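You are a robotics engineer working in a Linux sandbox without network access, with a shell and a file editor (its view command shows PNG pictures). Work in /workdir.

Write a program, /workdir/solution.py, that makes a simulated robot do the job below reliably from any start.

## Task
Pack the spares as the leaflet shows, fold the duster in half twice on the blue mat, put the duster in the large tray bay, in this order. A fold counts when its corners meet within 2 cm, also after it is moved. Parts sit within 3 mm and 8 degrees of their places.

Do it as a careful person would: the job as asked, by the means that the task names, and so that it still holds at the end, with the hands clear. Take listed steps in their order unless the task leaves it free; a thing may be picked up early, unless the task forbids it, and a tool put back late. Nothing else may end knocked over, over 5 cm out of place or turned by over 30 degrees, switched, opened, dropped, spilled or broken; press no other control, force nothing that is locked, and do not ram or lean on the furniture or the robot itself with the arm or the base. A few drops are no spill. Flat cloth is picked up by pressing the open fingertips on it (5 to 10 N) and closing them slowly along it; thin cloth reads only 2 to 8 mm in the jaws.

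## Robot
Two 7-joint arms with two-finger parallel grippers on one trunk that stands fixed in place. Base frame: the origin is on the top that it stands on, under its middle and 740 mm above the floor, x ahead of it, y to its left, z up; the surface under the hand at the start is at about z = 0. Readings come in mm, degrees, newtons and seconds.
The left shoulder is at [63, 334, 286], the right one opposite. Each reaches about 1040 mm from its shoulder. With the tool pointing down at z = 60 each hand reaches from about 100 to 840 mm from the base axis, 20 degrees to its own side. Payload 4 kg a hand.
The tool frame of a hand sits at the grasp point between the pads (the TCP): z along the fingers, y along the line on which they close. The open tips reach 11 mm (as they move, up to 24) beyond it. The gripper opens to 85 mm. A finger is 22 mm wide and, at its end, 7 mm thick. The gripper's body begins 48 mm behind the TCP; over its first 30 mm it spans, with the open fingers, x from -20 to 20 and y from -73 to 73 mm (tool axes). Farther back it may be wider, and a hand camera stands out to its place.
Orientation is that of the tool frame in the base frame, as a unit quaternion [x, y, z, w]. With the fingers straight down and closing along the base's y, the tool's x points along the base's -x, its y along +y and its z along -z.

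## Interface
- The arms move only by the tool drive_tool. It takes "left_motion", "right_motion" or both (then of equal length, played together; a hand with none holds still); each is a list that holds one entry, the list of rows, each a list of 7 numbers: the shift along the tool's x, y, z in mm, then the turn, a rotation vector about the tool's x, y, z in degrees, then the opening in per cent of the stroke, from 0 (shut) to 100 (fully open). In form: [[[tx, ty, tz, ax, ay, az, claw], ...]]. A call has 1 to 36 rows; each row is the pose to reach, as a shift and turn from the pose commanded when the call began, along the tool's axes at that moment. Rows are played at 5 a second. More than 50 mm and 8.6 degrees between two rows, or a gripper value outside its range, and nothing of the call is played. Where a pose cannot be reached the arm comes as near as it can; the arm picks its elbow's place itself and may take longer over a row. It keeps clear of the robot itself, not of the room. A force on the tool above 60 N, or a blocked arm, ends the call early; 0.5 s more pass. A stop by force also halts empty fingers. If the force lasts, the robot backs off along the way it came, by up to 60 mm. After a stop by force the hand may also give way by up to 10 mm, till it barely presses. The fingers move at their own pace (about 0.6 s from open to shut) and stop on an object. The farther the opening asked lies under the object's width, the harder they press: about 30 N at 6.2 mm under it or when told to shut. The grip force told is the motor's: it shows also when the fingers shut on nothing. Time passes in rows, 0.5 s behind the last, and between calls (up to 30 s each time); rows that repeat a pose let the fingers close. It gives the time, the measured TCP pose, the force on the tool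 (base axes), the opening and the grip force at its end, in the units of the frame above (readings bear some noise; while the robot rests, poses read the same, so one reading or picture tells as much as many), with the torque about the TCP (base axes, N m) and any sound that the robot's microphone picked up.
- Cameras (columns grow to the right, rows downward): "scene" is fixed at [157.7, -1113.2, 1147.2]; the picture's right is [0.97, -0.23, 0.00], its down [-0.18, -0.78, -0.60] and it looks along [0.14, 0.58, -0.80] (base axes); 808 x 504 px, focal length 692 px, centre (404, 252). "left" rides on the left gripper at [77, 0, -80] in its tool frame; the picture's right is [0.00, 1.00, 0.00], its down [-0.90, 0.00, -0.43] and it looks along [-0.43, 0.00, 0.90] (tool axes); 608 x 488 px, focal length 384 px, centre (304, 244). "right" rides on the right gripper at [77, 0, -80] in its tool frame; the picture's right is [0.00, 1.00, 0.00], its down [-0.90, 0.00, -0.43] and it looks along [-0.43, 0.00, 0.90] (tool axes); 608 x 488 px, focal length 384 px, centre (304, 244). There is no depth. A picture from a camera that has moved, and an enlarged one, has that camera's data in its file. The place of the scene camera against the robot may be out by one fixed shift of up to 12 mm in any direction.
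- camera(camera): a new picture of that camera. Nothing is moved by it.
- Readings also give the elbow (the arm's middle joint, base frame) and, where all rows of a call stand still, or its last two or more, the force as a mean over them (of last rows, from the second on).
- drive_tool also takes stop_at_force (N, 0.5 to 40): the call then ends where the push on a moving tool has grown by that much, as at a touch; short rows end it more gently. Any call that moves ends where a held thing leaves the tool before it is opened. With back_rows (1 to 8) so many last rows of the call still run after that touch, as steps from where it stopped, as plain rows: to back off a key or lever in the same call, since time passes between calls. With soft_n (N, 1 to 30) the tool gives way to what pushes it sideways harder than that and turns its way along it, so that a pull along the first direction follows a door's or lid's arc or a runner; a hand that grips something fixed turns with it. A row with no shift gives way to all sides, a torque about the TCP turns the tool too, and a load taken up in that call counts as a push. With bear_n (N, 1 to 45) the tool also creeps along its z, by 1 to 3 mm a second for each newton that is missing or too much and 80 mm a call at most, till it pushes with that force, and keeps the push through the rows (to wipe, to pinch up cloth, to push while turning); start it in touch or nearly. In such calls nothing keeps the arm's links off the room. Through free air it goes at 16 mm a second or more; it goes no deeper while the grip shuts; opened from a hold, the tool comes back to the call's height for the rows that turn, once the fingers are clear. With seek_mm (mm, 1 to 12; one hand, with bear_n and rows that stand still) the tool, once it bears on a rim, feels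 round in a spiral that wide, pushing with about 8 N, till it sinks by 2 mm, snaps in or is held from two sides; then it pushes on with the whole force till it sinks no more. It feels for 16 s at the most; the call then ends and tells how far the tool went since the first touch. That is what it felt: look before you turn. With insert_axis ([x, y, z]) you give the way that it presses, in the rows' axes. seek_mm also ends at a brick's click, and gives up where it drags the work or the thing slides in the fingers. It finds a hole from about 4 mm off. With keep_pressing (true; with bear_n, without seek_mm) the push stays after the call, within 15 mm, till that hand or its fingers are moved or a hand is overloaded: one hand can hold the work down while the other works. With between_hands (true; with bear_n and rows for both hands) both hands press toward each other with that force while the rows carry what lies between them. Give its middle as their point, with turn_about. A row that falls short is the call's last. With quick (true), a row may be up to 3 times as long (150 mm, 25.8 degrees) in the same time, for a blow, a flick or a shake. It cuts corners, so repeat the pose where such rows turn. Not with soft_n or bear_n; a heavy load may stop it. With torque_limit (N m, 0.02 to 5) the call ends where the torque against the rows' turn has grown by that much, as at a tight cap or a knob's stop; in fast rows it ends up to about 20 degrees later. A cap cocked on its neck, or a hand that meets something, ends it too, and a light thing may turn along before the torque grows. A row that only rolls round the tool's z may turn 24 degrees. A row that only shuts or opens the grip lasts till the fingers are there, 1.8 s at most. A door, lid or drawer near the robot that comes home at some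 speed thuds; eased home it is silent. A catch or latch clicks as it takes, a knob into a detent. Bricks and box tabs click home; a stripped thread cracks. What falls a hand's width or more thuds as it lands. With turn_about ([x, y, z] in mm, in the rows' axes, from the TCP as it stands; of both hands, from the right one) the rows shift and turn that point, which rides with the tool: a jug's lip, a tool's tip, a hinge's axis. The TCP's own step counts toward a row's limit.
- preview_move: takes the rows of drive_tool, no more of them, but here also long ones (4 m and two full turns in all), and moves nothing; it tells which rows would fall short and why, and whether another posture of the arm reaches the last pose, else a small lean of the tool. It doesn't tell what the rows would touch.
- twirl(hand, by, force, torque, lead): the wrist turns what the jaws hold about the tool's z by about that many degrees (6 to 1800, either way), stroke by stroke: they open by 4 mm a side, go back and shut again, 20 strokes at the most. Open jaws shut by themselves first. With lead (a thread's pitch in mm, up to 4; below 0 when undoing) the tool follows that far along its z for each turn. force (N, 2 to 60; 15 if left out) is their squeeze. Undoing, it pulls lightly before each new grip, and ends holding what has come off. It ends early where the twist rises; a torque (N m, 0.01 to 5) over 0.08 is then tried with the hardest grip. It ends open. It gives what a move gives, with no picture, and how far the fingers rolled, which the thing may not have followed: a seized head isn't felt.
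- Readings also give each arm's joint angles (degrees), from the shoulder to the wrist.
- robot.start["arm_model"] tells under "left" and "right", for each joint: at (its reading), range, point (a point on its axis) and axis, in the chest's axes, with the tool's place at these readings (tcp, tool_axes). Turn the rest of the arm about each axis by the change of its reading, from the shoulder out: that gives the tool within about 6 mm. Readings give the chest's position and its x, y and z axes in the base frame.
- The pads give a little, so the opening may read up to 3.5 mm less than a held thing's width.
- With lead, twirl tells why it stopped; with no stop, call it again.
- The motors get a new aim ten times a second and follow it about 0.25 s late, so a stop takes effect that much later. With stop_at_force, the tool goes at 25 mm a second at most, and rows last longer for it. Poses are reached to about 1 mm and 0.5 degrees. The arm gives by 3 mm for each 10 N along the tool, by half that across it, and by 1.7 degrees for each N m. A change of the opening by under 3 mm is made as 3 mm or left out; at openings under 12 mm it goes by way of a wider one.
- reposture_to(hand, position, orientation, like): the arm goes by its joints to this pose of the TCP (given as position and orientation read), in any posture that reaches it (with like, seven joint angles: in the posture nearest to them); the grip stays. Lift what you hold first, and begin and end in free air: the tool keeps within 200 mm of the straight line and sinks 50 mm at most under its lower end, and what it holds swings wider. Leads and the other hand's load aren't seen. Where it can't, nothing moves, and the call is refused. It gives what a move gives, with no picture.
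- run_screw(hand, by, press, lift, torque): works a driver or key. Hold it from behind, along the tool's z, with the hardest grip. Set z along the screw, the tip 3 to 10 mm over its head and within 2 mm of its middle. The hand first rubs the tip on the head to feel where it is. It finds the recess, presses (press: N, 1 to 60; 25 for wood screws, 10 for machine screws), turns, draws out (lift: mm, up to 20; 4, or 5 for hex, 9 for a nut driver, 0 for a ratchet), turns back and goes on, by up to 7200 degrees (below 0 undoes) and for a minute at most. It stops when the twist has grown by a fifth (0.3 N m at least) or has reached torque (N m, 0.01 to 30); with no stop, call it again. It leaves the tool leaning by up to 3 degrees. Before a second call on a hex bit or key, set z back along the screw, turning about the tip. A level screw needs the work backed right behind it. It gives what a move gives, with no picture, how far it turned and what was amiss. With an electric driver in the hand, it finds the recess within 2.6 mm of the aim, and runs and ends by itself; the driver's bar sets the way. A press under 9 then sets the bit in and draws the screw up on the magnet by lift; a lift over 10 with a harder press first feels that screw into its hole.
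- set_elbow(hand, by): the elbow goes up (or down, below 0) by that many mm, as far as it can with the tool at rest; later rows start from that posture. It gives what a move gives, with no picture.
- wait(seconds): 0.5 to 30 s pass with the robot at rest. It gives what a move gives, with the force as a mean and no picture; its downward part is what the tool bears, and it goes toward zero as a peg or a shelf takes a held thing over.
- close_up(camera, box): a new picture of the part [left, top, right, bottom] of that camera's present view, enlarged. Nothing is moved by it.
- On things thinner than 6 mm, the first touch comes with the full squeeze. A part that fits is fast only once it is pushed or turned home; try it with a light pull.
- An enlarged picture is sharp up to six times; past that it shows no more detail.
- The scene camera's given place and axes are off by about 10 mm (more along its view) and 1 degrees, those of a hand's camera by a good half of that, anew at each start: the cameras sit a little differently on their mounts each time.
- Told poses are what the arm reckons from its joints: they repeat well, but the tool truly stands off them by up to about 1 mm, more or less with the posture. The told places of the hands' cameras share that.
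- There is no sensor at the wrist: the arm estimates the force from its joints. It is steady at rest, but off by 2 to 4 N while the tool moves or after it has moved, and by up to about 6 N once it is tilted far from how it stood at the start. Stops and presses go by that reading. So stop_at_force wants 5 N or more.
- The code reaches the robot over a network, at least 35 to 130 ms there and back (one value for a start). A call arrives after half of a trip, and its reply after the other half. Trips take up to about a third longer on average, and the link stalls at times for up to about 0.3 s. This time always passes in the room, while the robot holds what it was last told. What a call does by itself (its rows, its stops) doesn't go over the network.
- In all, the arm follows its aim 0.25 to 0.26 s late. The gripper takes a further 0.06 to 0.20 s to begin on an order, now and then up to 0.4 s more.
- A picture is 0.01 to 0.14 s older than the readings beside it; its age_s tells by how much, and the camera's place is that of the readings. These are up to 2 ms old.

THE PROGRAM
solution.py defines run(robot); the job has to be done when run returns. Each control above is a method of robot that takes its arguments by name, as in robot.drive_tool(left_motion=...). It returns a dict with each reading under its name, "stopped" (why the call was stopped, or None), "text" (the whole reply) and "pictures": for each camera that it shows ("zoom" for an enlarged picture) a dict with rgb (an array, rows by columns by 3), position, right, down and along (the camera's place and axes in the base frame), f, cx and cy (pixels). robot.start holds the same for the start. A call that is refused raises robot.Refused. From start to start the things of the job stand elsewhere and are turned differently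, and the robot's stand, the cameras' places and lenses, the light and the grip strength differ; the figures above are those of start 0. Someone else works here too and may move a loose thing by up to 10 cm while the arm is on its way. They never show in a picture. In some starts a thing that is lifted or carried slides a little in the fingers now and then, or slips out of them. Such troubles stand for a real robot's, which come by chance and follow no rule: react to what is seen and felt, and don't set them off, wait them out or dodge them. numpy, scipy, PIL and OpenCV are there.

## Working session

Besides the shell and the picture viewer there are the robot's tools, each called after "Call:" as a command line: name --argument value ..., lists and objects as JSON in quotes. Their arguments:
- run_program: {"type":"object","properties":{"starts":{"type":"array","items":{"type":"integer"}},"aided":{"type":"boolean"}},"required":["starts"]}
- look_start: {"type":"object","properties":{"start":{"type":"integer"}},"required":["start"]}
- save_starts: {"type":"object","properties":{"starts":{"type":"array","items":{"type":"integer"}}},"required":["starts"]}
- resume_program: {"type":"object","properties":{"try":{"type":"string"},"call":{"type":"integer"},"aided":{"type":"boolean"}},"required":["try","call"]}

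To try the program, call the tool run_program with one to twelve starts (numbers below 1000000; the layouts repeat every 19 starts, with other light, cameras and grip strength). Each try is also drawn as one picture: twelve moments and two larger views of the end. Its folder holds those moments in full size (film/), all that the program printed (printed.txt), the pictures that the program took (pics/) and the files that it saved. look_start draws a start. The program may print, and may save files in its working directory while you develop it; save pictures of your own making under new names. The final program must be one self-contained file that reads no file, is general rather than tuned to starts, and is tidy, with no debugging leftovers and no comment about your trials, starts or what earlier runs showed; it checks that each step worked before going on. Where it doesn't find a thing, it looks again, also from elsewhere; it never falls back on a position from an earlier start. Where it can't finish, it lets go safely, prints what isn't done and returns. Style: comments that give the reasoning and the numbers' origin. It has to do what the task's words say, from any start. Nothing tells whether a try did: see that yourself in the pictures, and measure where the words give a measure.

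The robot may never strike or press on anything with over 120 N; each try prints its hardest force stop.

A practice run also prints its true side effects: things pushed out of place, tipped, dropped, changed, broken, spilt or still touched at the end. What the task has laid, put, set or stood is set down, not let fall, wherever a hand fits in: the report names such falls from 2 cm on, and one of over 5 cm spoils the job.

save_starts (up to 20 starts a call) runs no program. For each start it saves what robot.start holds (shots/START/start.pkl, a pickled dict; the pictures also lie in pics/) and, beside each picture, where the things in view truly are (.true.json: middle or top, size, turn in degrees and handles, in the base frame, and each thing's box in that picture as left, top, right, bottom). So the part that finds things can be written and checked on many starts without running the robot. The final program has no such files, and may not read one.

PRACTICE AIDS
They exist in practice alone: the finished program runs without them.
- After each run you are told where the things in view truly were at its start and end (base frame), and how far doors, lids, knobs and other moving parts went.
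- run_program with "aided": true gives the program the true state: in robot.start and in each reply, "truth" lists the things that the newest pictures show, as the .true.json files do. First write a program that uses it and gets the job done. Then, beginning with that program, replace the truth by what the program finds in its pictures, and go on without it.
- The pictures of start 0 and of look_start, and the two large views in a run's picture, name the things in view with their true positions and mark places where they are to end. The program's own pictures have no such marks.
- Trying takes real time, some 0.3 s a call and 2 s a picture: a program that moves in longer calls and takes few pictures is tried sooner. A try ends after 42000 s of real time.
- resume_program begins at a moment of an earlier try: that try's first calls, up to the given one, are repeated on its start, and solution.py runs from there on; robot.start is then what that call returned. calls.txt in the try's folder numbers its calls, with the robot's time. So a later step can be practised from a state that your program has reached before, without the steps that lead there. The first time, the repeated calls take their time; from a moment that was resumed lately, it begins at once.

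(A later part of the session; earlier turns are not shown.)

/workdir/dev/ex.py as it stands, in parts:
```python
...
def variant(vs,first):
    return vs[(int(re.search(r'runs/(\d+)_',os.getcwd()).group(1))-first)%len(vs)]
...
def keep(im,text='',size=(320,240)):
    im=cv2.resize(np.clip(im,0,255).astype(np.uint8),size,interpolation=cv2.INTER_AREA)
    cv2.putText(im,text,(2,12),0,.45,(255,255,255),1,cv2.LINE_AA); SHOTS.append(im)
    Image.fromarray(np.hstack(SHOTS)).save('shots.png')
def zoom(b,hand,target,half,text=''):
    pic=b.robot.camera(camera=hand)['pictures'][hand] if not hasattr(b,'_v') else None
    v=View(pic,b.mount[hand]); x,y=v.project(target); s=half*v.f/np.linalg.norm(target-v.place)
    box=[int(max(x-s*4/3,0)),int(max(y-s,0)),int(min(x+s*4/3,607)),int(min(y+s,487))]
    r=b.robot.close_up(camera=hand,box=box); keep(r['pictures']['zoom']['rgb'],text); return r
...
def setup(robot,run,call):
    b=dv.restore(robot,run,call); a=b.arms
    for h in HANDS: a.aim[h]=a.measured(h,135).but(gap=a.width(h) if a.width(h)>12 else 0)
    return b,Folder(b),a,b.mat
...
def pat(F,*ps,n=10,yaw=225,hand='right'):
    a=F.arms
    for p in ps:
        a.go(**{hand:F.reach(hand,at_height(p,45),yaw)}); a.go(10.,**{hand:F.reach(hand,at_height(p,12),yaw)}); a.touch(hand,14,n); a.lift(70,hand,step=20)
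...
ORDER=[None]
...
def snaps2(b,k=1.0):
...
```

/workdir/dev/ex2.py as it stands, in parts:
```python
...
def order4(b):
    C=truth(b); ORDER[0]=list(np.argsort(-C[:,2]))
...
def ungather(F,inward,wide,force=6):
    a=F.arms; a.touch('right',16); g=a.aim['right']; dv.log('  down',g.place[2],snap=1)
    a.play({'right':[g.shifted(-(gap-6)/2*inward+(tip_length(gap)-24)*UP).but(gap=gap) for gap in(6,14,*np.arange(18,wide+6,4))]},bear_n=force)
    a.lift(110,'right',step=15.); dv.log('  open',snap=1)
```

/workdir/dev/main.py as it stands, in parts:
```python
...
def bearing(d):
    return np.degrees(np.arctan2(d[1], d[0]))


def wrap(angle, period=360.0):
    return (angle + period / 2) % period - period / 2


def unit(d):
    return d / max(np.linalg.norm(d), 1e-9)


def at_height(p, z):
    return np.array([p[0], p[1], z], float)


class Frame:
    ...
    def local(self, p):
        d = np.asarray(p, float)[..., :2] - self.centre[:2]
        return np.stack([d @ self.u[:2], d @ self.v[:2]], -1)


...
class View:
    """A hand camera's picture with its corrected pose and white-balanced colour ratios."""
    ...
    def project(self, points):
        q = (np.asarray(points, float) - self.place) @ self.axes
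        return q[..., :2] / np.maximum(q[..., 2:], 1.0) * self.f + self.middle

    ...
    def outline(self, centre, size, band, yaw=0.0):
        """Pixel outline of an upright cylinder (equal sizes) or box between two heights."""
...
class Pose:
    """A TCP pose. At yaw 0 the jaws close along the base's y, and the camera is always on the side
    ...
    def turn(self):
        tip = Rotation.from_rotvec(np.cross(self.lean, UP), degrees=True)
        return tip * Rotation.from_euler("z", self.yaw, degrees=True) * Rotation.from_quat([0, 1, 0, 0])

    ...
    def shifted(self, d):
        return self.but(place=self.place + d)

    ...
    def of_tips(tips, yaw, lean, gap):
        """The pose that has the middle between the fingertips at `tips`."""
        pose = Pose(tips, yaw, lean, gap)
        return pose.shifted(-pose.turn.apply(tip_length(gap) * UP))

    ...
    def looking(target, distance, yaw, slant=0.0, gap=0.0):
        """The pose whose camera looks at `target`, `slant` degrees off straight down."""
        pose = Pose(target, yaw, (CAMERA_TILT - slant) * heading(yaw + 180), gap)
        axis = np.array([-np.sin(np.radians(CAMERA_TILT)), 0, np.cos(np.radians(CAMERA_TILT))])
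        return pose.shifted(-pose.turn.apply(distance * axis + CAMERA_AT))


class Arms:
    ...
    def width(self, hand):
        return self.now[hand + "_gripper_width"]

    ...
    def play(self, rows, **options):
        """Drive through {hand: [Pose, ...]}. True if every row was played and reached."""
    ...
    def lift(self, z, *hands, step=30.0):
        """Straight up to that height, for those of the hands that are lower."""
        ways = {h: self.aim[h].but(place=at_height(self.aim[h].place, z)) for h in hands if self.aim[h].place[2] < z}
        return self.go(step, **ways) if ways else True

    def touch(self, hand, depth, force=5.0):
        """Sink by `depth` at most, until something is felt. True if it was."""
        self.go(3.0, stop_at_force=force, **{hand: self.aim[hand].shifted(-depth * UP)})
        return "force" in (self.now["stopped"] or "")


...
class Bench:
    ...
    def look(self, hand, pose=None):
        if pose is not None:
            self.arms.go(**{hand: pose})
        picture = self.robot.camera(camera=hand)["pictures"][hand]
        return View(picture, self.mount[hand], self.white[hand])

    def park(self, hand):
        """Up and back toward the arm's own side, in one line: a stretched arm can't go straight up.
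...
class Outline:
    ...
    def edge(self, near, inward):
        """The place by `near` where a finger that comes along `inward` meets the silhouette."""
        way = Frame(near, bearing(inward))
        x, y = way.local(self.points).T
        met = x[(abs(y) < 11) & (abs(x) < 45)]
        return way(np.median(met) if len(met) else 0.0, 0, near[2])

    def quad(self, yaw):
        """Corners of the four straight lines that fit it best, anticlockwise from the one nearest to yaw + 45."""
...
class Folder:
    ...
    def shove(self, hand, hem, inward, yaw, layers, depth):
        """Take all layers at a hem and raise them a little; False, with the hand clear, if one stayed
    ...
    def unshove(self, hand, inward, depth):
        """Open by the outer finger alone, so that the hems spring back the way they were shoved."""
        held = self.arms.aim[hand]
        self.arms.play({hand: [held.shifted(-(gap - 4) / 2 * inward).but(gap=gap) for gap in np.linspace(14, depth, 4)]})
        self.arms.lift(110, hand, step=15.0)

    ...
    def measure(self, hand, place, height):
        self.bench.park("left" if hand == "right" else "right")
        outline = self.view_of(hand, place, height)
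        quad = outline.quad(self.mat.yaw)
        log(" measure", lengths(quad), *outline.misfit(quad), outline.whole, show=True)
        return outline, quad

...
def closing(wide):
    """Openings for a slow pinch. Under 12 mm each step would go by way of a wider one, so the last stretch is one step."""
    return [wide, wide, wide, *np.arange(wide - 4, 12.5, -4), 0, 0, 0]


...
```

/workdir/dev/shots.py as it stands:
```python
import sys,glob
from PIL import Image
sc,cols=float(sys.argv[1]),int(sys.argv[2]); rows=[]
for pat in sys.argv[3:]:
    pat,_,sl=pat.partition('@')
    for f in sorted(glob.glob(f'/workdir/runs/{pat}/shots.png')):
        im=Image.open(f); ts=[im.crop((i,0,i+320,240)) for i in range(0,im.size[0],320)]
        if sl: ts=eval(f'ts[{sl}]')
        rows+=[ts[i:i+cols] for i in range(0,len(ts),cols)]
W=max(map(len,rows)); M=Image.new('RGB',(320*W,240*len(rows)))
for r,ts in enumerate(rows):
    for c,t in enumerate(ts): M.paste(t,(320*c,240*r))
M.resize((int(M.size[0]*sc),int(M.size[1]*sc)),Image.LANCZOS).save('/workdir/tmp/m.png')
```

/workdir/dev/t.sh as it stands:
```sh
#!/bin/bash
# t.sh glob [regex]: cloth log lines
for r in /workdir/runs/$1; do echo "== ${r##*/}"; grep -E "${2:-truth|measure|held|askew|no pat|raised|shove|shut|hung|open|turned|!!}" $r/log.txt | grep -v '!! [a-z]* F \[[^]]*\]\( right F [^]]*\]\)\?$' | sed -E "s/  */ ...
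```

View /workdir/tmp/m.png

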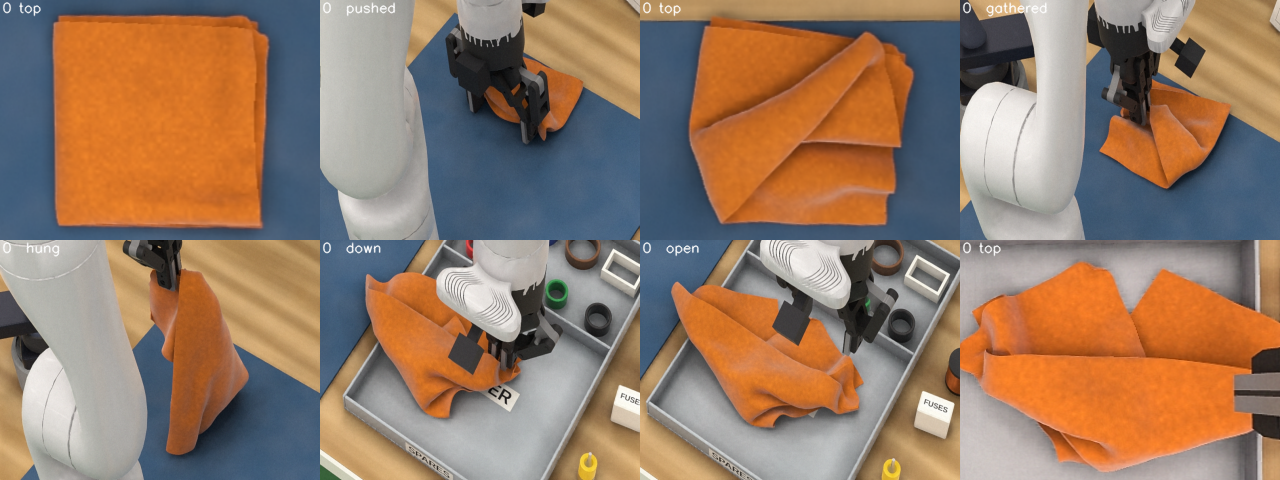

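```bash
cd /workdir
cat >> dev/ex2.py <<'E'
def unarch(F,o,q,back=18,at=11,gap=34.,first=12):
    a,tray=F.arms,F.bench.tray
    hem=o.edge(q[0]-30*tray.v,-tray.u); c=hem+((q[0]-hem)@tray.v-first-gap/2)*tray.v
    P_=lambda d,z:Pose.of_tips(at_height(c-(at+d)*tray.u,TRAY_FLOOR+3.4+z),tray.yaw+180,0*UP,gap)
    a.go(right=P_(0,70)); a.go(10.,right=P_(0,30))
    a.go(3.,right=[P_(0,22),P_(back*.35,14),P_(back*.75,6),P_(back,1),P_(back,-3),P_(back,-3),P_(back,25)]); a.lift(110,'right')
E
cat > solution.py <<'E'
import sys; sys.path.insert(0,'/workdir/dev')
from ex2 import *
B=('074_start0',170)
def run(robot):
    (r,call),k=variant([(B,dict())],116)
    b,F,a,mat=setup(robot,r,call); dv.QUIET=True; snaps2(b); ORDER[0]=None; tray=b.tray
    order4(b)
    m=lambda:F.measure('right',b.tray(*BAY_CENTRE),260)
    o,q=m()
    v=b.look('right',Pose.looking(q[0]-20*tray.u,170,tray.yaw+270,45)); zoom(b,'right',q[0]-20*tray.u+10*UP,40,'side')
    unarch(F,o,q,**k); o,q=m()
    v=b.look('right',Pose.looking(q[0]-20*tray.u,170,tray.yaw+270,45)); zoom(b,'right',q[0]-20*tray.u+10*UP,40,'side')
    for w in(48,28,9): F.pat('right',tray.yaw+90,[q[0]-u*tray.u-w*tray.v for u in(8,22,36,50)],4,TRAY_FLOOR)
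    o,q=m()
    v=b.look('right',Pose.looking(q[0]-20*tray.u,170,tray.yaw+270,45)); zoom(b,'right',q[0]-20*tray.u+10*UP,40,'side')
E
```

```text
(no output)
```

Call:
resume_program --try "110_start0" --call 170 --aided true

```text
start 0: the program ran to its end; ended at 423 s after 35 calls; force stops 0; side effects: none; picture: runs/116_start0/film.png
truly, at the start (base frame, mm): spares tray middle [389.0, -438.0, 12.0], turned -45.0 degrees; red wire nozzle middle [608.0, -462.0, 23.0], turned -26.0 degrees; yellow wire nozzle middle [434.0, -600.0, 23.0], turned -18.0 degrees; green wire nozzle middle [576.0, -572.0, 23.0], turned -57.0 degrees; spare sensor middle [660.0, -409.0, 23.0], turned -68.0 degrees; oil dropper middle [600.0, -630.0, 37.0], turned -82.0 degrees; grease pot middle [521.0, -691.0, 16.0], turned -14.0 degrees; test wire spool middle [541.0, -516.0, 17.0], turned -57.0 degrees; fuse pack middle [497.0, -552.0, 16.0], turned -34.0 degrees; duster middle [184.0, -192.0, 23.0], its own corners [[86.0, -217.0, 16.0], [173.0, -241.0, 5.0], [193.0, -240.0, 18.0], [220.0, -118.0, 4.0]], 24% lying open; blue mat top [159.0, -202.0, 3.0], turned -45.0 degrees; large tray bay top [344.0, -483.0, 4.0], turned -45.0 degrees; leaflet middle [567.0, -94.0, 133.0], turned -63.0 degrees
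truly, at the end (base frame, mm): spares tray middle [389.0, -438.0, 12.0], turned -45.0 degrees; red wire nozzle middle [608.0, -462.0, 23.0], turned -26.0 degrees; yellow wire nozzle middle [434.0, -600.0, 23.0], turned -18.0 degrees; green wire nozzle middle [576.0, -572.0, 23.0], turned -57.0 degrees; spare sensor middle [660.0, -409.0, 23.0], turned -68.0 degrees; oil dropper middle [600.0, -630.0, 37.0], turned -82.0 degrees; grease pot middle [521.0, -691.0, 16.0], turned -14.0 degrees; test wire spool middle [541.0, -516.0, 17.0], turned -57.0 degrees; fuse pack middle [497.0, -552.0, 16.0], turned -34.0 degrees; duster middle [334.0, -472.0, 10.0], its own corners [[420.0, -472.0, 8.0], [412.0, -467.0, 5.0], [415.0, -451.0, 6.0], [409.0, -458.0, 5.0]], 26% lying open; blue mat top [159.0, -202.0, 3.0], turned -45.0 degrees; large tray bay top [344.0, -483.0, 4.0], turned -45.0 degrees; leaflet middle [567.0, -94.0, 133.0], turned -63.0 degrees
```

Call:
resume_program --try "112_start0" --call 170 --aided true

```text
start 0: the program ran to its end; ended at 421 s after 35 calls; force stops 0; side effects: none; picture: runs/117_start0/film.png
truly, at the start (base frame, mm): spares tray middle [389.0, -438.0, 12.0], turned -45.0 degrees; red wire nozzle middle [608.0, -462.0, 23.0], turned -26.0 degrees; yellow wire nozzle middle [434.0, -600.0, 23.0], turned -18.0 degrees; green wire nozzle middle [576.0, -572.0, 23.0], turned -57.0 degrees; spare sensor middle [660.0, -409.0, 23.0], turned -68.0 degrees; oil dropper middle [600.0, -630.0, 37.0], turned -82.0 degrees; grease pot middle [521.0, -691.0, 16.0], turned -14.0 degrees; test wire spool middle [541.0, -516.0, 17.0], turned -57.0 degrees; fuse pack middle [497.0, -552.0, 16.0], turned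 -34.0 degrees; duster middle [184.0, -192.0, 23.0], its own corners [[86.0, -217.0, 16.0], [173.0, -241.0, 5.0], [193.0, -240.0, 18.0], [220.0, -118.0, 4.0]], 24% lying open; blue mat top [159.0, -202.0, 3.0], turned -45.0 degrees; large tray bay top [344.0, -483.0, 4.0], turned -45.0 degrees; leaflet middle [567.0, -94.0, 133.0], turned -63.0 degrees
truly, at the end (base frame, mm): spares tray middle [389.0, -438.0, 12.0], turned -45.0 degrees; red wire nozzle middle [608.0, -462.0, 23.0], turned -26.0 degrees; yellow wire nozzle middle [434.0, -600.0, 23.0], turned -18.0 degrees; green wire nozzle middle [576.0, -572.0, 23.0], turned -57.0 degrees; spare sensor middle [660.0, -409.0, 23.0], turned -68.0 degrees; oil dropper middle [600.0, -630.0, 37.0], turned -82.0 degrees; grease pot middle [521.0, -691.0, 16.0], turned -14.0 degrees; test wire spool middle [541.0, -516.0, 17.0], turned -57.0 degrees; fuse pack middle [497.0, -552.0, 16.0], turned -34.0 degrees; duster middle [340.0, -470.0, 8.0], its own corners [[422.0, -471.0, 12.0], [413.0, -468.0, 11.0], [433.0, -466.0, 6.0], [430.0, -468.0, 5.0]], 27% lying open; blue mat top [159.0, -202.0, 3.0], turned -45.0 degrees; large tray bay top [344.0, -483.0, 4.0], turned -45.0 degrees; leaflet middle [567.0, -94.0, 133.0], turned -63.0 degrees
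```

```bash
cd /workdir && for g in '11[67]*'; do bash dev/t.sh "$g" 'state|touch|pushed|gathered|hung|down|open|!!'; done; python3 dev/shots.py 0.8 6 '11[67]*'
```

```text
== 116_start0
[173] state Br 371,-7,20 Tr-4,1,-11 Bl 365,-7,5 Tl3,8,2 |16
[183] state Br 368,-5,10 Tr-5,-2,-5 Bl 357,-3,5 Tl-1,10,1 |17
[201] state Br 376,-5,8 Tr-9,-2,-3 Bl 358,-3,5 Tl-1,9,1 |22
== 117_start0
[173] state Br 375,-12,24 Tr11,4,-1 Bl 379,-2,5 Tl4,4,5 |22
[183] state Br 367,-8,11 Tr6,1,2 Bl 381,3,5 Tl1,4,1 |21
[201] state Br 368,-7,11 Tr8,4,1 Bl 380,5,5 Tl1,4,1 |21
```

View /workdir/tmp/m.png

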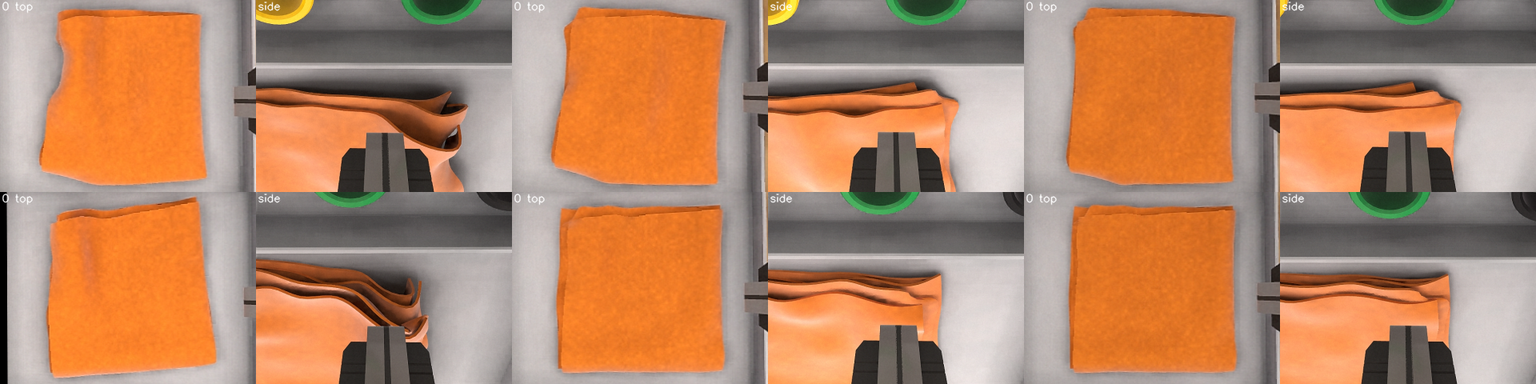

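```bash
cd /workdir
cat >> dev/ex2.py <<'E'
def slide(F,o,q,far,gap=80.,hand='left',inside=7,force=6):
    a,mat=F.arms,F.mat; F.bench.park(OTHER[hand])
    inward=unit(q[1]-q[0]); s=o.edge(.52*q[0]+.48*q[3],inward)+inside*inward; way=unit(q[0]-q[3]); d=(far-mat.local(q[1])[1])*way
    g=Pose.of_tips(at_height(s,MAT_TOP+3.4),135+wrap(bearing(way)+90-135),0*UP,gap)
    a.go(**{hand:g.shifted(60*UP)}); a.go(15.,**{hand:g.shifted(12*UP)}); a.touch(hand,21)
    g=a.aim[hand]
    a.go(4.,bear_n=force,**{hand:[g,g,g.shifted(d),g.shifted(d)]}); dv.log('  pushed',snap=1); a.lift(110,hand,step=15.)
def gather2(F,hand,outer,inward,wide,floor,hang,force=10):
    a=F.arms; yaw=135+wrap(bearing(inward)-90-135); F.bench.park(OTHER[hand])
    rows=[Pose.of_tips(at_height(outer,floor+3.4)+(wide-max(gap,8)/2)*inward,yaw,0*UP,gap) for gap in closing(wide)]
    a.go(**{hand:rows[0].shifted(60*UP)}); a.go(15.,**{hand:rows[0].shifted(14*UP)}); a.touch(hand,21)
    sunk=(a.aim[hand].place-rows[0].place)[2]*UP
    a.play({hand:[p.shifted(sunk) for p in rows]},bear_n=force)
    shut=a.aim[hand].but(gap=0.,lean=0*UP); dv.log('  gathered',sunk[2],a.width(hand),snap=1)
    a.go(8.,**{hand:[shut.shifted(4*UP),shut.shifted(3*hang+15*UP),shut.shifted(15*hang+45*UP)]})
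    a.go(15.,**{hand:[shut.shifted(40*hang+110*UP),shut.shifted(55*hang+185*UP)]}); dv.log('  hung',a.width(hand),snap=1)
    return shut
def lay(F,end,yaw,way):
    a=F.arms
    a.go(20.,right=Pose(at_height(end-95*way,215),yaw))
    a.go(12.,right=[Pose(at_height(end-d*way,h),yaw) for d,h in((95,165),(80,130),(45,80),(0,40))])
E
cat > solution.py <<'E'
import sys; sys.path.insert(0,'/workdir/dev')
from ex2 import *
def run(robot):
    (r,call),k=variant([(('074_start0',170),1),(('074_start0',147),2)],118)
    b,F,a,mat=setup(robot,r,call); dv.QUIET=True; snaps2(b); tray=b.tray; order4(b)
    if k==1:
        m=lambda:F.measure('right',b.tray(*BAY_CENTRE),260)
        o,q=m(); diag=unit(tray.u+tray.v)
        for n in range(2):
            shut=gather2(F,'right',q[0]-17*tray.u-(19 if n==0 else 40)*tray.v,-tray.u,42,TRAY_FLOOR,-diag)
            lay(F,tray(14,-16-21*n),shut.yaw,diag if n==0 else unit(tray.u+.5*tray.v)); ungather(F,-tray.u,42); o,q=m()
    else:
        slide(F,*F.measure('left',mat(-30,85),330),215)
        o,q=F.measure('left',mat(-30,150),330)
        along=unit(q[0]-q[1]); inward=np.cross(along,UP)
        shut=gather2(F,'right',at_height(q[1]+14*along+12*inward,0),along,42,0,unit(along+inward))
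        lay(F,shut.place,shut.yaw,-unit(along+inward)); ungather(F,along,42); F.measure('left',mat(-30,150),330)
E
tail -1 runs/117*/calls.txt
```

```text
205 421.3 s close_up
```

Call:
resume_program --try "117_start0" --call 201 --aided true

```text
start 0: the program ran to its end; ended at 482 s after 38 calls; force stops 0; side effects: none; picture: runs/118_start0/film.png
truly, at the start (base frame, mm): spares tray middle [389.0, -438.0, 12.0], turned -45.0 degrees; red wire nozzle middle [608.0, -462.0, 23.0], turned -26.0 degrees; yellow wire nozzle middle [434.0, -600.0, 23.0], turned -18.0 degrees; green wire nozzle middle [576.0, -572.0, 23.0], turned -57.0 degrees; spare sensor middle [660.0, -409.0, 23.0], turned -68.0 degrees; oil dropper middle [600.0, -630.0, 37.0], turned -82.0 degrees; grease pot middle [521.0, -691.0, 16.0], turned -14.0 degrees; test wire spool middle [541.0, -516.0, 17.0], turned -57.0 degrees; fuse pack middle [497.0, -552.0, 16.0], turned -34.0 degrees; duster middle [184.0, -192.0, 23.0], its own corners [[86.0, -217.0, 16.0], [173.0, -241.0, 5.0], [193.0, -240.0, 18.0], [220.0, -118.0, 4.0]], 24% lying open; blue mat top [159.0, -202.0, 3.0], turned -45.0 degrees; large tray bay top [344.0, -483.0, 4.0], turned -45.0 degrees; leaflet middle [567.0, -94.0, 133.0], turned -63.0 degrees
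truly, at the end (base frame, mm): spares tray middle [389.0, -438.0, 12.0], turned -45.0 degrees; red wire nozzle middle [608.0, -462.0, 23.0], turned -26.0 degrees; yellow wire nozzle middle [434.0, -600.0, 23.0], turned -18.0 degrees; green wire nozzle middle [576.0, -572.0, 23.0], turned -57.0 degrees; spare sensor middle [660.0, -409.0, 23.0], turned -68.0 degrees; oil dropper middle [600.0, -630.0, 37.0], turned -82.0 degrees; grease pot middle [521.0, -691.0, 16.0], turned -14.0 degrees; test wire spool middle [541.0, -516.0, 17.0], turned -57.0 degrees; fuse pack middle [497.0, -552.0, 16.0], turned -34.0 degrees; duster middle [334.0, -471.0, 17.0], its own corners [[393.0, -444.0, 5.0], [383.0, -446.0, 7.0], [384.0, -420.0, 5.0], [341.0, -497.0, 5.0]], 21% lying open; blue mat top [159.0, -202.0, 3.0], turned -45.0 degrees; large tray bay top [344.0, -483.0, 4.0], turned -45.0 degrees; leaflet middle [567.0, -94.0, 133.0], turned -63.0 degrees
```

Call:
resume_program --try "103_start0" --call 147 --aided true

```text
start 0: the program ran to its end; ended at 373 s after 31 calls; force stops 0; side effects: none; picture: runs/119_start0/film.png
truly, at the start (base frame, mm): spares tray middle [389.0, -438.0, 12.0], turned -45.0 degrees; red wire nozzle middle [608.0, -462.0, 23.0], turned -26.0 degrees; yellow wire nozzle middle [434.0, -600.0, 23.0], turned -18.0 degrees; green wire nozzle middle [576.0, -572.0, 23.0], turned -57.0 degrees; spare sensor middle [660.0, -409.0, 23.0], turned -68.0 degrees; oil dropper middle [600.0, -630.0, 37.0], turned -82.0 degrees; grease pot middle [521.0, -691.0, 16.0], turned -14.0 degrees; test wire spool middle [541.0, -516.0, 17.0], turned -57.0 degrees; fuse pack middle [497.0, -552.0, 16.0], turned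 -34.0 degrees; duster middle [184.0, -192.0, 23.0], its own corners [[86.0, -217.0, 16.0], [173.0, -241.0, 5.0], [193.0, -240.0, 18.0], [220.0, -118.0, 4.0]], 24% lying open; blue mat top [159.0, -202.0, 3.0], turned -45.0 degrees; large tray bay top [344.0, -483.0, 4.0], turned -45.0 degrees; leaflet middle [567.0, -94.0, 133.0], turned -63.0 degrees
truly, at the end (base frame, mm): spares tray middle [389.0, -438.0, 12.0], turned -45.0 degrees; red wire nozzle middle [608.0, -462.0, 23.0], turned -26.0 degrees; yellow wire nozzle middle [434.0, -600.0, 23.0], turned -18.0 degrees; green wire nozzle middle [576.0, -572.0, 23.0], turned -57.0 degrees; spare sensor middle [660.0, -409.0, 23.0], turned -68.0 degrees; oil dropper middle [600.0, -630.0, 37.0], turned -82.0 degrees; grease pot middle [521.0, -691.0, 16.0], turned -14.0 degrees; test wire spool middle [541.0, -516.0, 17.0], turned -57.0 degrees; fuse pack middle [497.0, -552.0, 16.0], turned -34.0 degrees; duster middle [213.0, -111.0, 9.0], its own corners [[253.0, -23.0, 4.0], [211.0, -39.0, 8.0], [200.0, -23.0, 6.0], [198.0, -24.0, 4.0]], 30% lying open; blue mat top [159.0, -202.0, 3.0], turned -45.0 degrees; large tray bay top [344.0, -483.0, 4.0], turned -45.0 degrees; leaflet middle [567.0, -94.0, 133.0], turned -63.0 degrees
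```

```bash
cd /workdir && for g in '11[89]*'; do bash dev/t.sh "$g" 'state|touch|pushed|gathered|hung|down|open|!!'; done; python3 dev/shots.py 0.8 6 '11[89]*'
```

```text
== 118_start0
[173] state Br 376,-3,12 Tr-8,-4,-1 Bl 380,5,5 Tl1,4,1 |21
[179] gathered 2.5 10 Br 345,-2,8 Tr-2,-5,-2 Bl 357,5,5 Tl0,3,1 |20
[182] hung 10 Br 304,-39,184 Tr-6,-6,-3 Bl 356,-45,5 Tl-54,20,164 |187
[186] down 34 Br 359,-9,5 Tr-16,-17,1 Bl 359,-59,5 Tl-37,54,0 |65
[189] open Br 378,-19,5 Tr-31,-7,3 Bl 360,-59,5 Tl-34,54,1 |64
[191] state Br 378,-19,5 Tr-31,-7,3 Bl 360,-59,5 Tl-34,54,1 |64
[196] gathered 2.8 6.4 Br 358,-29,25 Tr-28,4,-15 Bl 349,-52,5 Tl-33,45,0 |56
[199] hung 4.8 Br 306,-48,170 Tr-21,-6,9 Bl 318,-125,28 Tl-38,88,147 |176
[203] down 36 Br 340,-6,5 Tr-6,-6,1 Bl 338,-78,5 Tl-17,83,6 |85
[206] open Br 337,-5,5 Tr-6,-8,2 Bl 337,-79,5 Tl-24,85,0 |88
[208] state Br 337,-5,5 Tr-6,-8,2 Bl 337,-79,5 Tl-24,85,0 |88
== 119_start0
[150] state Br -95,152,12 Tr1,-4,-5 Bl -99,155,4 Tl-1,4,2 |12
[156] pushed Br -63,190,4 Tr-35,-39,3 Bl -99,155,4 Tl-4,3,2 |52
[159] state Br -62,190,4 Tr-36,-40,3 Bl -99,155,4 Tl-4,3,2 |54
[165] gathered 3.8 2.5 Br -57,191,15 Tr-4,-37,-9 Bl -99,155,4 Tl-4,5,2 |56
[168] hung 2.5 Br -18,152,200 Tr-1,-40,-10 Bl -99,155,4 Tl-4,4,2 |212
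[172] down 30 Br -56,192,15 Tr-1,-39,-9 Bl -98,154,4 Tl1,2,2 |57
[175] open Br -60,194,4 Tr-18,-41,4 Bl -98,154,4 Tl1,2,2 |55
[178] state Br -60,194,4 Tr-18,-41,4 Bl -98,154,4 Tl1,2,2 |55
```

View /workdir/tmp/m.png

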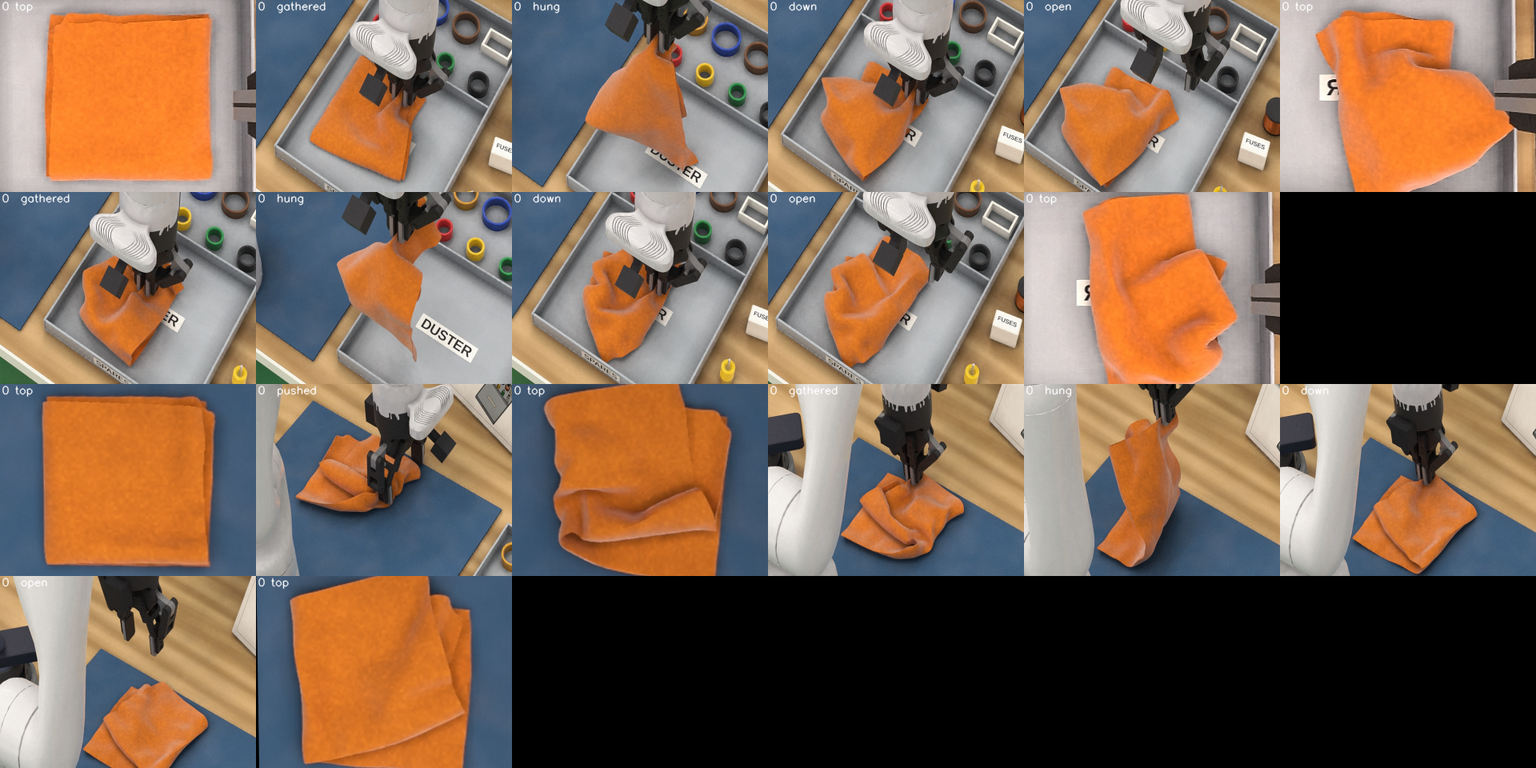

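```bash
cd /workdir
cat >> dev/ex2.py <<'E'
def crease(F,q):
    a=unit(q[1]-q[0]); d=unit(q[3]-q[0])
    F.pat('left',F.yaw+90,[q[0]+5*a+t*d for t in(70,48,92,28,114,9)],4)
    F.pat('left',F.yaw,[q[3]-5*d+t*a for t in(35,57,79,101,123)],4)
def carry2(F,outline,quad,aside=44,depth=56,lean=40,back=0,pin=True):
    arms,tray=F.arms,F.bench.tray
    along=unit(quad[0]-quad[1]); inward=np.cross(along,UP)
    if not (depth:=F.shove('right',outline.edge(quad[1]+aside*along,inward),inward,bearing(along)+180,4,depth)): return
    held=arms.aim['right'].but(lean=0*UP)
    arms.go(15.,right=[held.shifted(d*inward+h*UP) for d,h in((15,66),(25,140))])
    dv.log('  hung',arms.width('right'),snap=1)
    v=BAY_CENTRE[1]+(outline.middle-held.place)@along; end=70-depth
    T=lambda u,z,l,gap=0.:Pose.of_tips(tray(u,v,z),tray.yaw+90,-l*tray.u,gap)
    arms.go(20.,right=[Pose(tray(-70,10,200),tray.yaw+135),T(end-45,150,lean)])
    arms.go(12.,right=[T(end-45,100,lean),T(end-35,55,lean),T(end-15,22,lean*.6),T(end,13,-back)])
    dv.log('  held',arms.width('right'),snap=1)
    if pin:
        arms.touch('right',12); g=arms.aim['right']; z=g.place[2]+g.turn.apply(24*UP)[2]; dv.log('  down',z)
        def pose(gap):
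            l=np.arcsin(min(np.sin(np.radians(back))+gap/depth*.2,.5)); return Pose.of_tips(tray(end-3,v,z)+gap/2*(np.cos(l)*tray.u+np.sin(l)*UP),tray.yaw+90,np.degrees(l)*tray.u,gap)
        arms.play({'right':[pose(g) for g in(7,14,*np.linspace(20,depth+8,9))]},bear_n=7); arms.lift(110,'right',step=15.)
    else: F.unshove('right',-tray.u,depth-6)
    o,q=F.measure('right',tray(*BAY_CENTRE),260)
    for w in(aside,28,9): F.pat('right',tray.yaw+90,[q[0]-u*tray.u-w*tray.v for u in(52,40,28,16,5)],4,TRAY_FLOOR)
E
cat > solution.py <<'E'
import sys; sys.path.insert(0,'/workdir/dev')
from ex2 import *
A,B=('076_start6',201),('074_start0',147)
def run(robot):
    (r,call),k=variant([(A,dict()),(B,dict())],120)
    b,F,a,mat=setup(robot,r,call); dv.QUIET=True; snaps2(b); order4(b)
    crease(F,F.measure('left',mat(-30,85),330)[1])
    carry2(F,*F.measure('left',mat(-30,85),330),**k)
    F.measure('right',b.tray(*BAY_CENTRE),260)
E
ls runs | tail -1
```

```text
119_start0
```

Call:
resume_program --try "106_start6" --call 201 --aided true

```text
start 6: the program ran to its end; ended at 583 s after 54 calls; force stops 0; side effects: none; picture: runs/120_start6/film.png
truly, at the start (base frame, mm): spares tray middle [389.0, -438.0, 12.0], turned -45.0 degrees; red wire nozzle middle [615.0, -474.0, 23.0], turned -31.0 degrees; yellow wire nozzle middle [413.0, -666.0, 23.0], turned -77.0 degrees; green wire nozzle middle [561.0, -465.0, 23.0], turned -75.0 degrees; spare sensor middle [615.0, -416.0, 23.0], turned -34.0 degrees; oil dropper middle [577.0, -654.0, 37.0], turned -20.0 degrees; grease pot middle [475.0, -701.0, 16.0], turned -46.0 degrees; test wire spool middle [552.0, -525.0, 17.0], turned -35.0 degrees; fuse pack middle [452.0, -638.0,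 16.0], turned -69.0 degrees; duster middle [184.0, -192.0, 23.0], its own corners [[86.0, -217.0, 16.0], [173.0, -241.0, 5.0], [193.0, -240.0, 18.0], [220.0, -118.0, 4.0]], 24% lying open; blue mat top [159.0, -201.0, 3.0], turned -45.0 degrees; large tray bay top [344.0, -483.0, 4.0], turned -45.0 degrees; leaflet middle [606.0, -135.0, 133.0], turned -55.0 degrees
truly, at the end (base frame, mm): spares tray middle [389.0, -438.0, 12.0], turned -45.0 degrees; red wire nozzle middle [615.0, -474.0, 23.0], turned -31.0 degrees; yellow wire nozzle middle [413.0, -666.0, 23.0], turned -77.0 degrees; green wire nozzle middle [561.0, -465.0, 23.0], turned -75.0 degrees; spare sensor middle [615.0, -416.0, 23.0], turned -34.0 degrees; oil dropper middle [577.0, -654.0, 37.0], turned -20.0 degrees; grease pot middle [475.0, -701.0, 16.0], turned -46.0 degrees; test wire spool middle [552.0, -525.0, 17.0], turned -35.0 degrees; fuse pack middle [452.0, -638.0, 16.0], turned -69.0 degrees; duster middle [335.0, -455.0, 10.0], its own corners [[418.0, -456.0, 8.0], [428.0, -445.0, 5.0], [425.0, -468.0, 8.0], [423.0, -459.0, 9.0]], 26% lying open; blue mat top [159.0, -201.0, 3.0], turned -45.0 degrees; large tray bay top [344.0, -483.0, 4.0], turned -45.0 degrees; leaflet middle [606.0, -135.0, 133.0], turned -55.0 degrees
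```

Call:
resume_program --try "103_start0" --call 147 --aided true

```text
start 0: the program ran to its end; ended at 424 s after 48 calls; force stops 0; side effects: none; picture: runs/121_start0/film.png
truly, at the start (base frame, mm): spares tray middle [389.0, -438.0, 12.0], turned -45.0 degrees; red wire nozzle middle [608.0, -462.0, 23.0], turned -26.0 degrees; yellow wire nozzle middle [434.0, -600.0, 23.0], turned -18.0 degrees; green wire nozzle middle [576.0, -572.0, 23.0], turned -57.0 degrees; spare sensor middle [660.0, -409.0, 23.0], turned -68.0 degrees; oil dropper middle [600.0, -630.0, 37.0], turned -82.0 degrees; grease pot middle [521.0, -691.0, 16.0], turned -14.0 degrees; test wire spool middle [541.0, -516.0, 17.0], turned -57.0 degrees; fuse pack middle [497.0, -552.0, 16.0], turned -34.0 degrees; duster middle [184.0, -192.0, 23.0], its own corners [[86.0, -217.0, 16.0], [173.0, -241.0, 5.0], [193.0, -240.0, 18.0], [220.0, -118.0, 4.0]], 24% lying open; blue mat top [159.0, -202.0, 3.0], turned -45.0 degrees; large tray bay top [344.0, -483.0, 4.0], turned -45.0 degrees; leaflet middle [567.0, -94.0, 133.0], turned -63.0 degrees
truly, at the end (base frame, mm): spares tray middle [389.0, -438.0, 12.0], turned -45.0 degrees; red wire nozzle middle [608.0, -462.0, 23.0], turned -26.0 degrees; yellow wire nozzle middle [434.0, -600.0, 23.0], turned -18.0 degrees; green wire nozzle middle [576.0, -572.0, 23.0], turned -57.0 degrees; spare sensor middle [660.0, -409.0, 23.0], turned -68.0 degrees; oil dropper middle [600.0, -630.0, 37.0], turned -82.0 degrees; grease pot middle [521.0, -691.0, 16.0], turned -14.0 degrees; test wire spool middle [541.0, -516.0, 17.0], turned -57.0 degrees; fuse pack middle [497.0, -552.0, 16.0], turned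 -34.0 degrees; duster middle [343.0, -469.0, 11.0], its own corners [[429.0, -486.0, 6.0], [415.0, -472.0, 9.0], [427.0, -483.0, 5.0], [401.0, -473.0, 5.0]], 24% lying open; blue mat top [159.0, -202.0, 3.0], turned -45.0 degrees; large tray bay top [344.0, -483.0, 4.0], turned -45.0 degrees; leaflet middle [567.0, -94.0, 133.0], turned -63.0 degrees
```

```bash
cd /workdir && for g in '12[01]*'; do bash dev/t.sh "$g" 'state|shoved|hung|held|down|open|!!'; done; python3 dev/shots.py 0.7 7 '12[01]*'
```

```text
== 120_start6
[204] state Br -86,163,18 Tr-11,-3,-7 Bl -96,157,4 Tl-4,-1,1 |20
[215] state Br -86,163,19 Tr-11,-3,-8 Bl -96,157,4 Tl-4,-1,1 |20
[222] shoved 56 1.34 10 10.5
[225] shoved 65 1.34 10 10.5
[228] shoved 72 1.34 9.9 9.9
[233] hung 9.2 Br -91,66,203 Tr-6,0,-2 Bl -109,116,44 Tl8,-53,154 |168
[236] held 4.8 Br 342,-22,28 Tr-8,15,-1 Bl 366,10,10 Tl-32,-12,12 |43
[237] down 7.8
[241] state Br 362,-13,8 Tr-5,11,0 Bl 363,16,6 Tl-9,-16,1 |29
[255] state Br 378,0,8 Tr-8,5,1 Bl 364,18,5 Tl1,-15,3 |23
== 121_start0
[150] state Br -95,152,12 Tr1,-4,-5 Bl -99,155,4 Tl-1,4,2 |12
[161] state Br -95,152,12 Tr1,-4,-5 Bl -99,155,4 Tl-1,4,2 |12
[168] shoved 56 1.34 8.4 8.4
[173] hung 7.6 Br -93,78,206 Tr1,-8,0 Bl -98,75,186 Tl0,-1,8 |22
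[176] held 5.9 Br 352,-12,35 Tr-8,1,0 Bl 351,-5,12 Tl0,0,10 |25
[177] down 9.3
[181] state Br 377,-9,17 Tr-14,1,2 Bl 364,-12,5 Tl6,12,1 |18
[195] state Br 392,-9,6 Tr-20,0,3 Bl 363,-19,5 Tl25,11,0 |31
```

View /workdir/tmp/m.png

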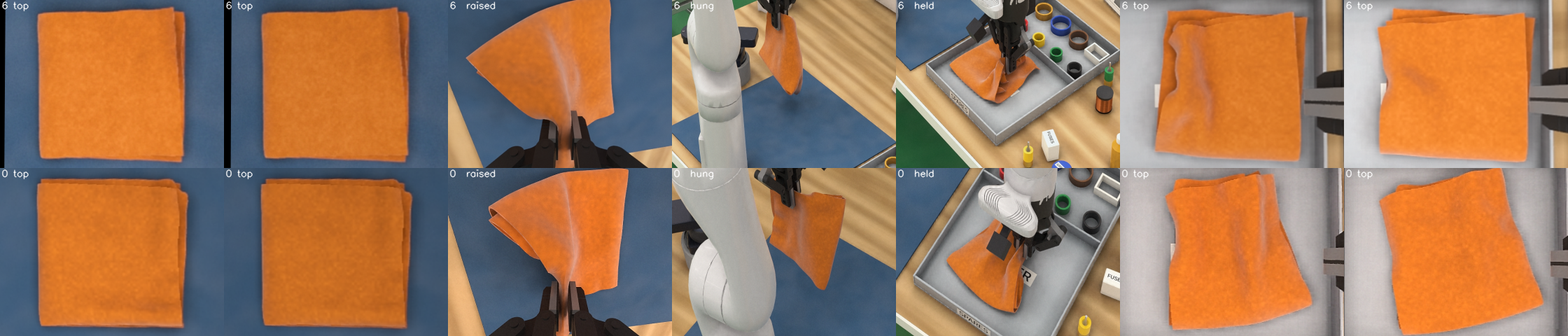

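```bash
cd /workdir
cat >> dev/ex2.py <<'E'
def around(b,p,text,half=42,yaws=(300,235)):
    for yaw in yaws:
        pose=Pose.looking(p,340,yaw,56); b.arms.go(right=pose.but(place=at_height(pose.place,max(b.arms.aim['right'].place[2],150)))); b.arms.go(right=pose)
        pic=b.robot.camera(camera='right')['pictures']['right']; v=View(pic,b.mount['right']); x,y=v.project(p); s=half*v.f/340
        r=b.robot.close_up(camera='right',box=[int(x-s*4/3),int(y-s),int(x+s*4/3),int(y+s)]); keep(r['pictures']['zoom']['rgb'],text)
        b.arms.lift(170,'right')
E
cat > solution.py <<'E'
import sys; sys.path.insert(0,'/workdir/dev')
from ex2 import *
def run(robot):
    b,F,a,mat=setup(robot,'074_start0',181); dv.QUIET=True; snaps2(b); order4(b); tray=b.tray
    o,q=F.measure('right',tray(*BAY_CENTRE),260)
    around(b,q[0]-25*tray.v-15*tray.u+5*UP,'open')
    for w in(44,28,9): F.pat('right',tray.yaw+90,[q[0]-u*tray.u-w*tray.v for u in(52,40,28,16,5)],4,TRAY_FLOOR)
    o,q=F.measure('right',tray(*BAY_CENTRE),260)
    around(b,q[0]-25*tray.v-15*tray.u+5*UP,'patted')
E
```

```text
(no output)
```

Call:
resume_program --try "121_start0" --call 181 --aided true

```text
start 0: the program ran to its end; ended at 454 s after 33 calls; force stops 0; side effects: none; picture: runs/122_start0/film.png
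truly, at the start (base frame, mm): spares tray middle [389.0, -438.0, 12.0], turned -45.0 degrees; red wire nozzle middle [608.0, -462.0, 23.0], turned -26.0 degrees; yellow wire nozzle middle [434.0, -600.0, 23.0], turned -18.0 degrees; green wire nozzle middle [576.0, -572.0, 23.0], turned -57.0 degrees; spare sensor middle [660.0, -409.0, 23.0], turned -68.0 degrees; oil dropper middle [600.0, -630.0, 37.0], turned -82.0 degrees; grease pot middle [521.0, -691.0, 16.0], turned -14.0 degrees; test wire spool middle [541.0, -516.0, 17.0], turned -57.0 degrees; fuse pack middle [497.0, -552.0, 16.0], turned -34.0 degrees; duster middle [184.0, -192.0, 23.0], its own corners [[86.0, -217.0, 16.0], [173.0, -241.0, 5.0], [193.0, -240.0, 18.0], [220.0, -118.0, 4.0]], 24% lying open; blue mat top [159.0, -202.0, 3.0], turned -45.0 degrees; large tray bay top [344.0, -483.0, 4.0], turned -45.0 degrees; leaflet middle [567.0, -94.0, 133.0], turned -63.0 degrees
truly, at the end (base frame, mm): spares tray middle [389.0, -438.0, 12.0], turned -45.0 degrees; red wire nozzle middle [608.0, -462.0, 23.0], turned -26.0 degrees; yellow wire nozzle middle [434.0, -600.0, 23.0], turned -18.0 degrees; green wire nozzle middle [576.0, -572.0, 23.0], turned -57.0 degrees; spare sensor middle [660.0, -409.0, 23.0], turned -68.0 degrees; oil dropper middle [600.0, -630.0, 37.0], turned -82.0 degrees; grease pot middle [521.0, -691.0, 16.0], turned -14.0 degrees; test wire spool middle [541.0, -516.0, 17.0], turned -57.0 degrees; fuse pack middle [497.0, -552.0, 16.0], turned -34.0 degrees; duster middle [344.0, -469.0, 11.0], its own corners [[430.0, -485.0, 6.0], [415.0, -472.0, 9.0], [428.0, -481.0, 5.0], [401.0, -472.0, 5.0]], 24% lying open; blue mat top [159.0, -202.0, 3.0], turned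 -45.0 degrees; large tray bay top [344.0, -483.0, 4.0], turned -45.0 degrees; leaflet middle [567.0, -94.0, 133.0], turned -63.0 degrees
```

```bash
cd /workdir && bash dev/t.sh "122*" 'state|!!'; python3 dev/shots.py 1.5 3 '122*'
```

```text
== 122_start0
[184] state Br 363,-8,19 Tr14,-1,-2 Bl 364,-12,5 Tl6,12,1 |18
[206] state Br 372,-9,9 Tr20,1,-3 Bl 362,-19,5 Tl25,13,0 |32
```

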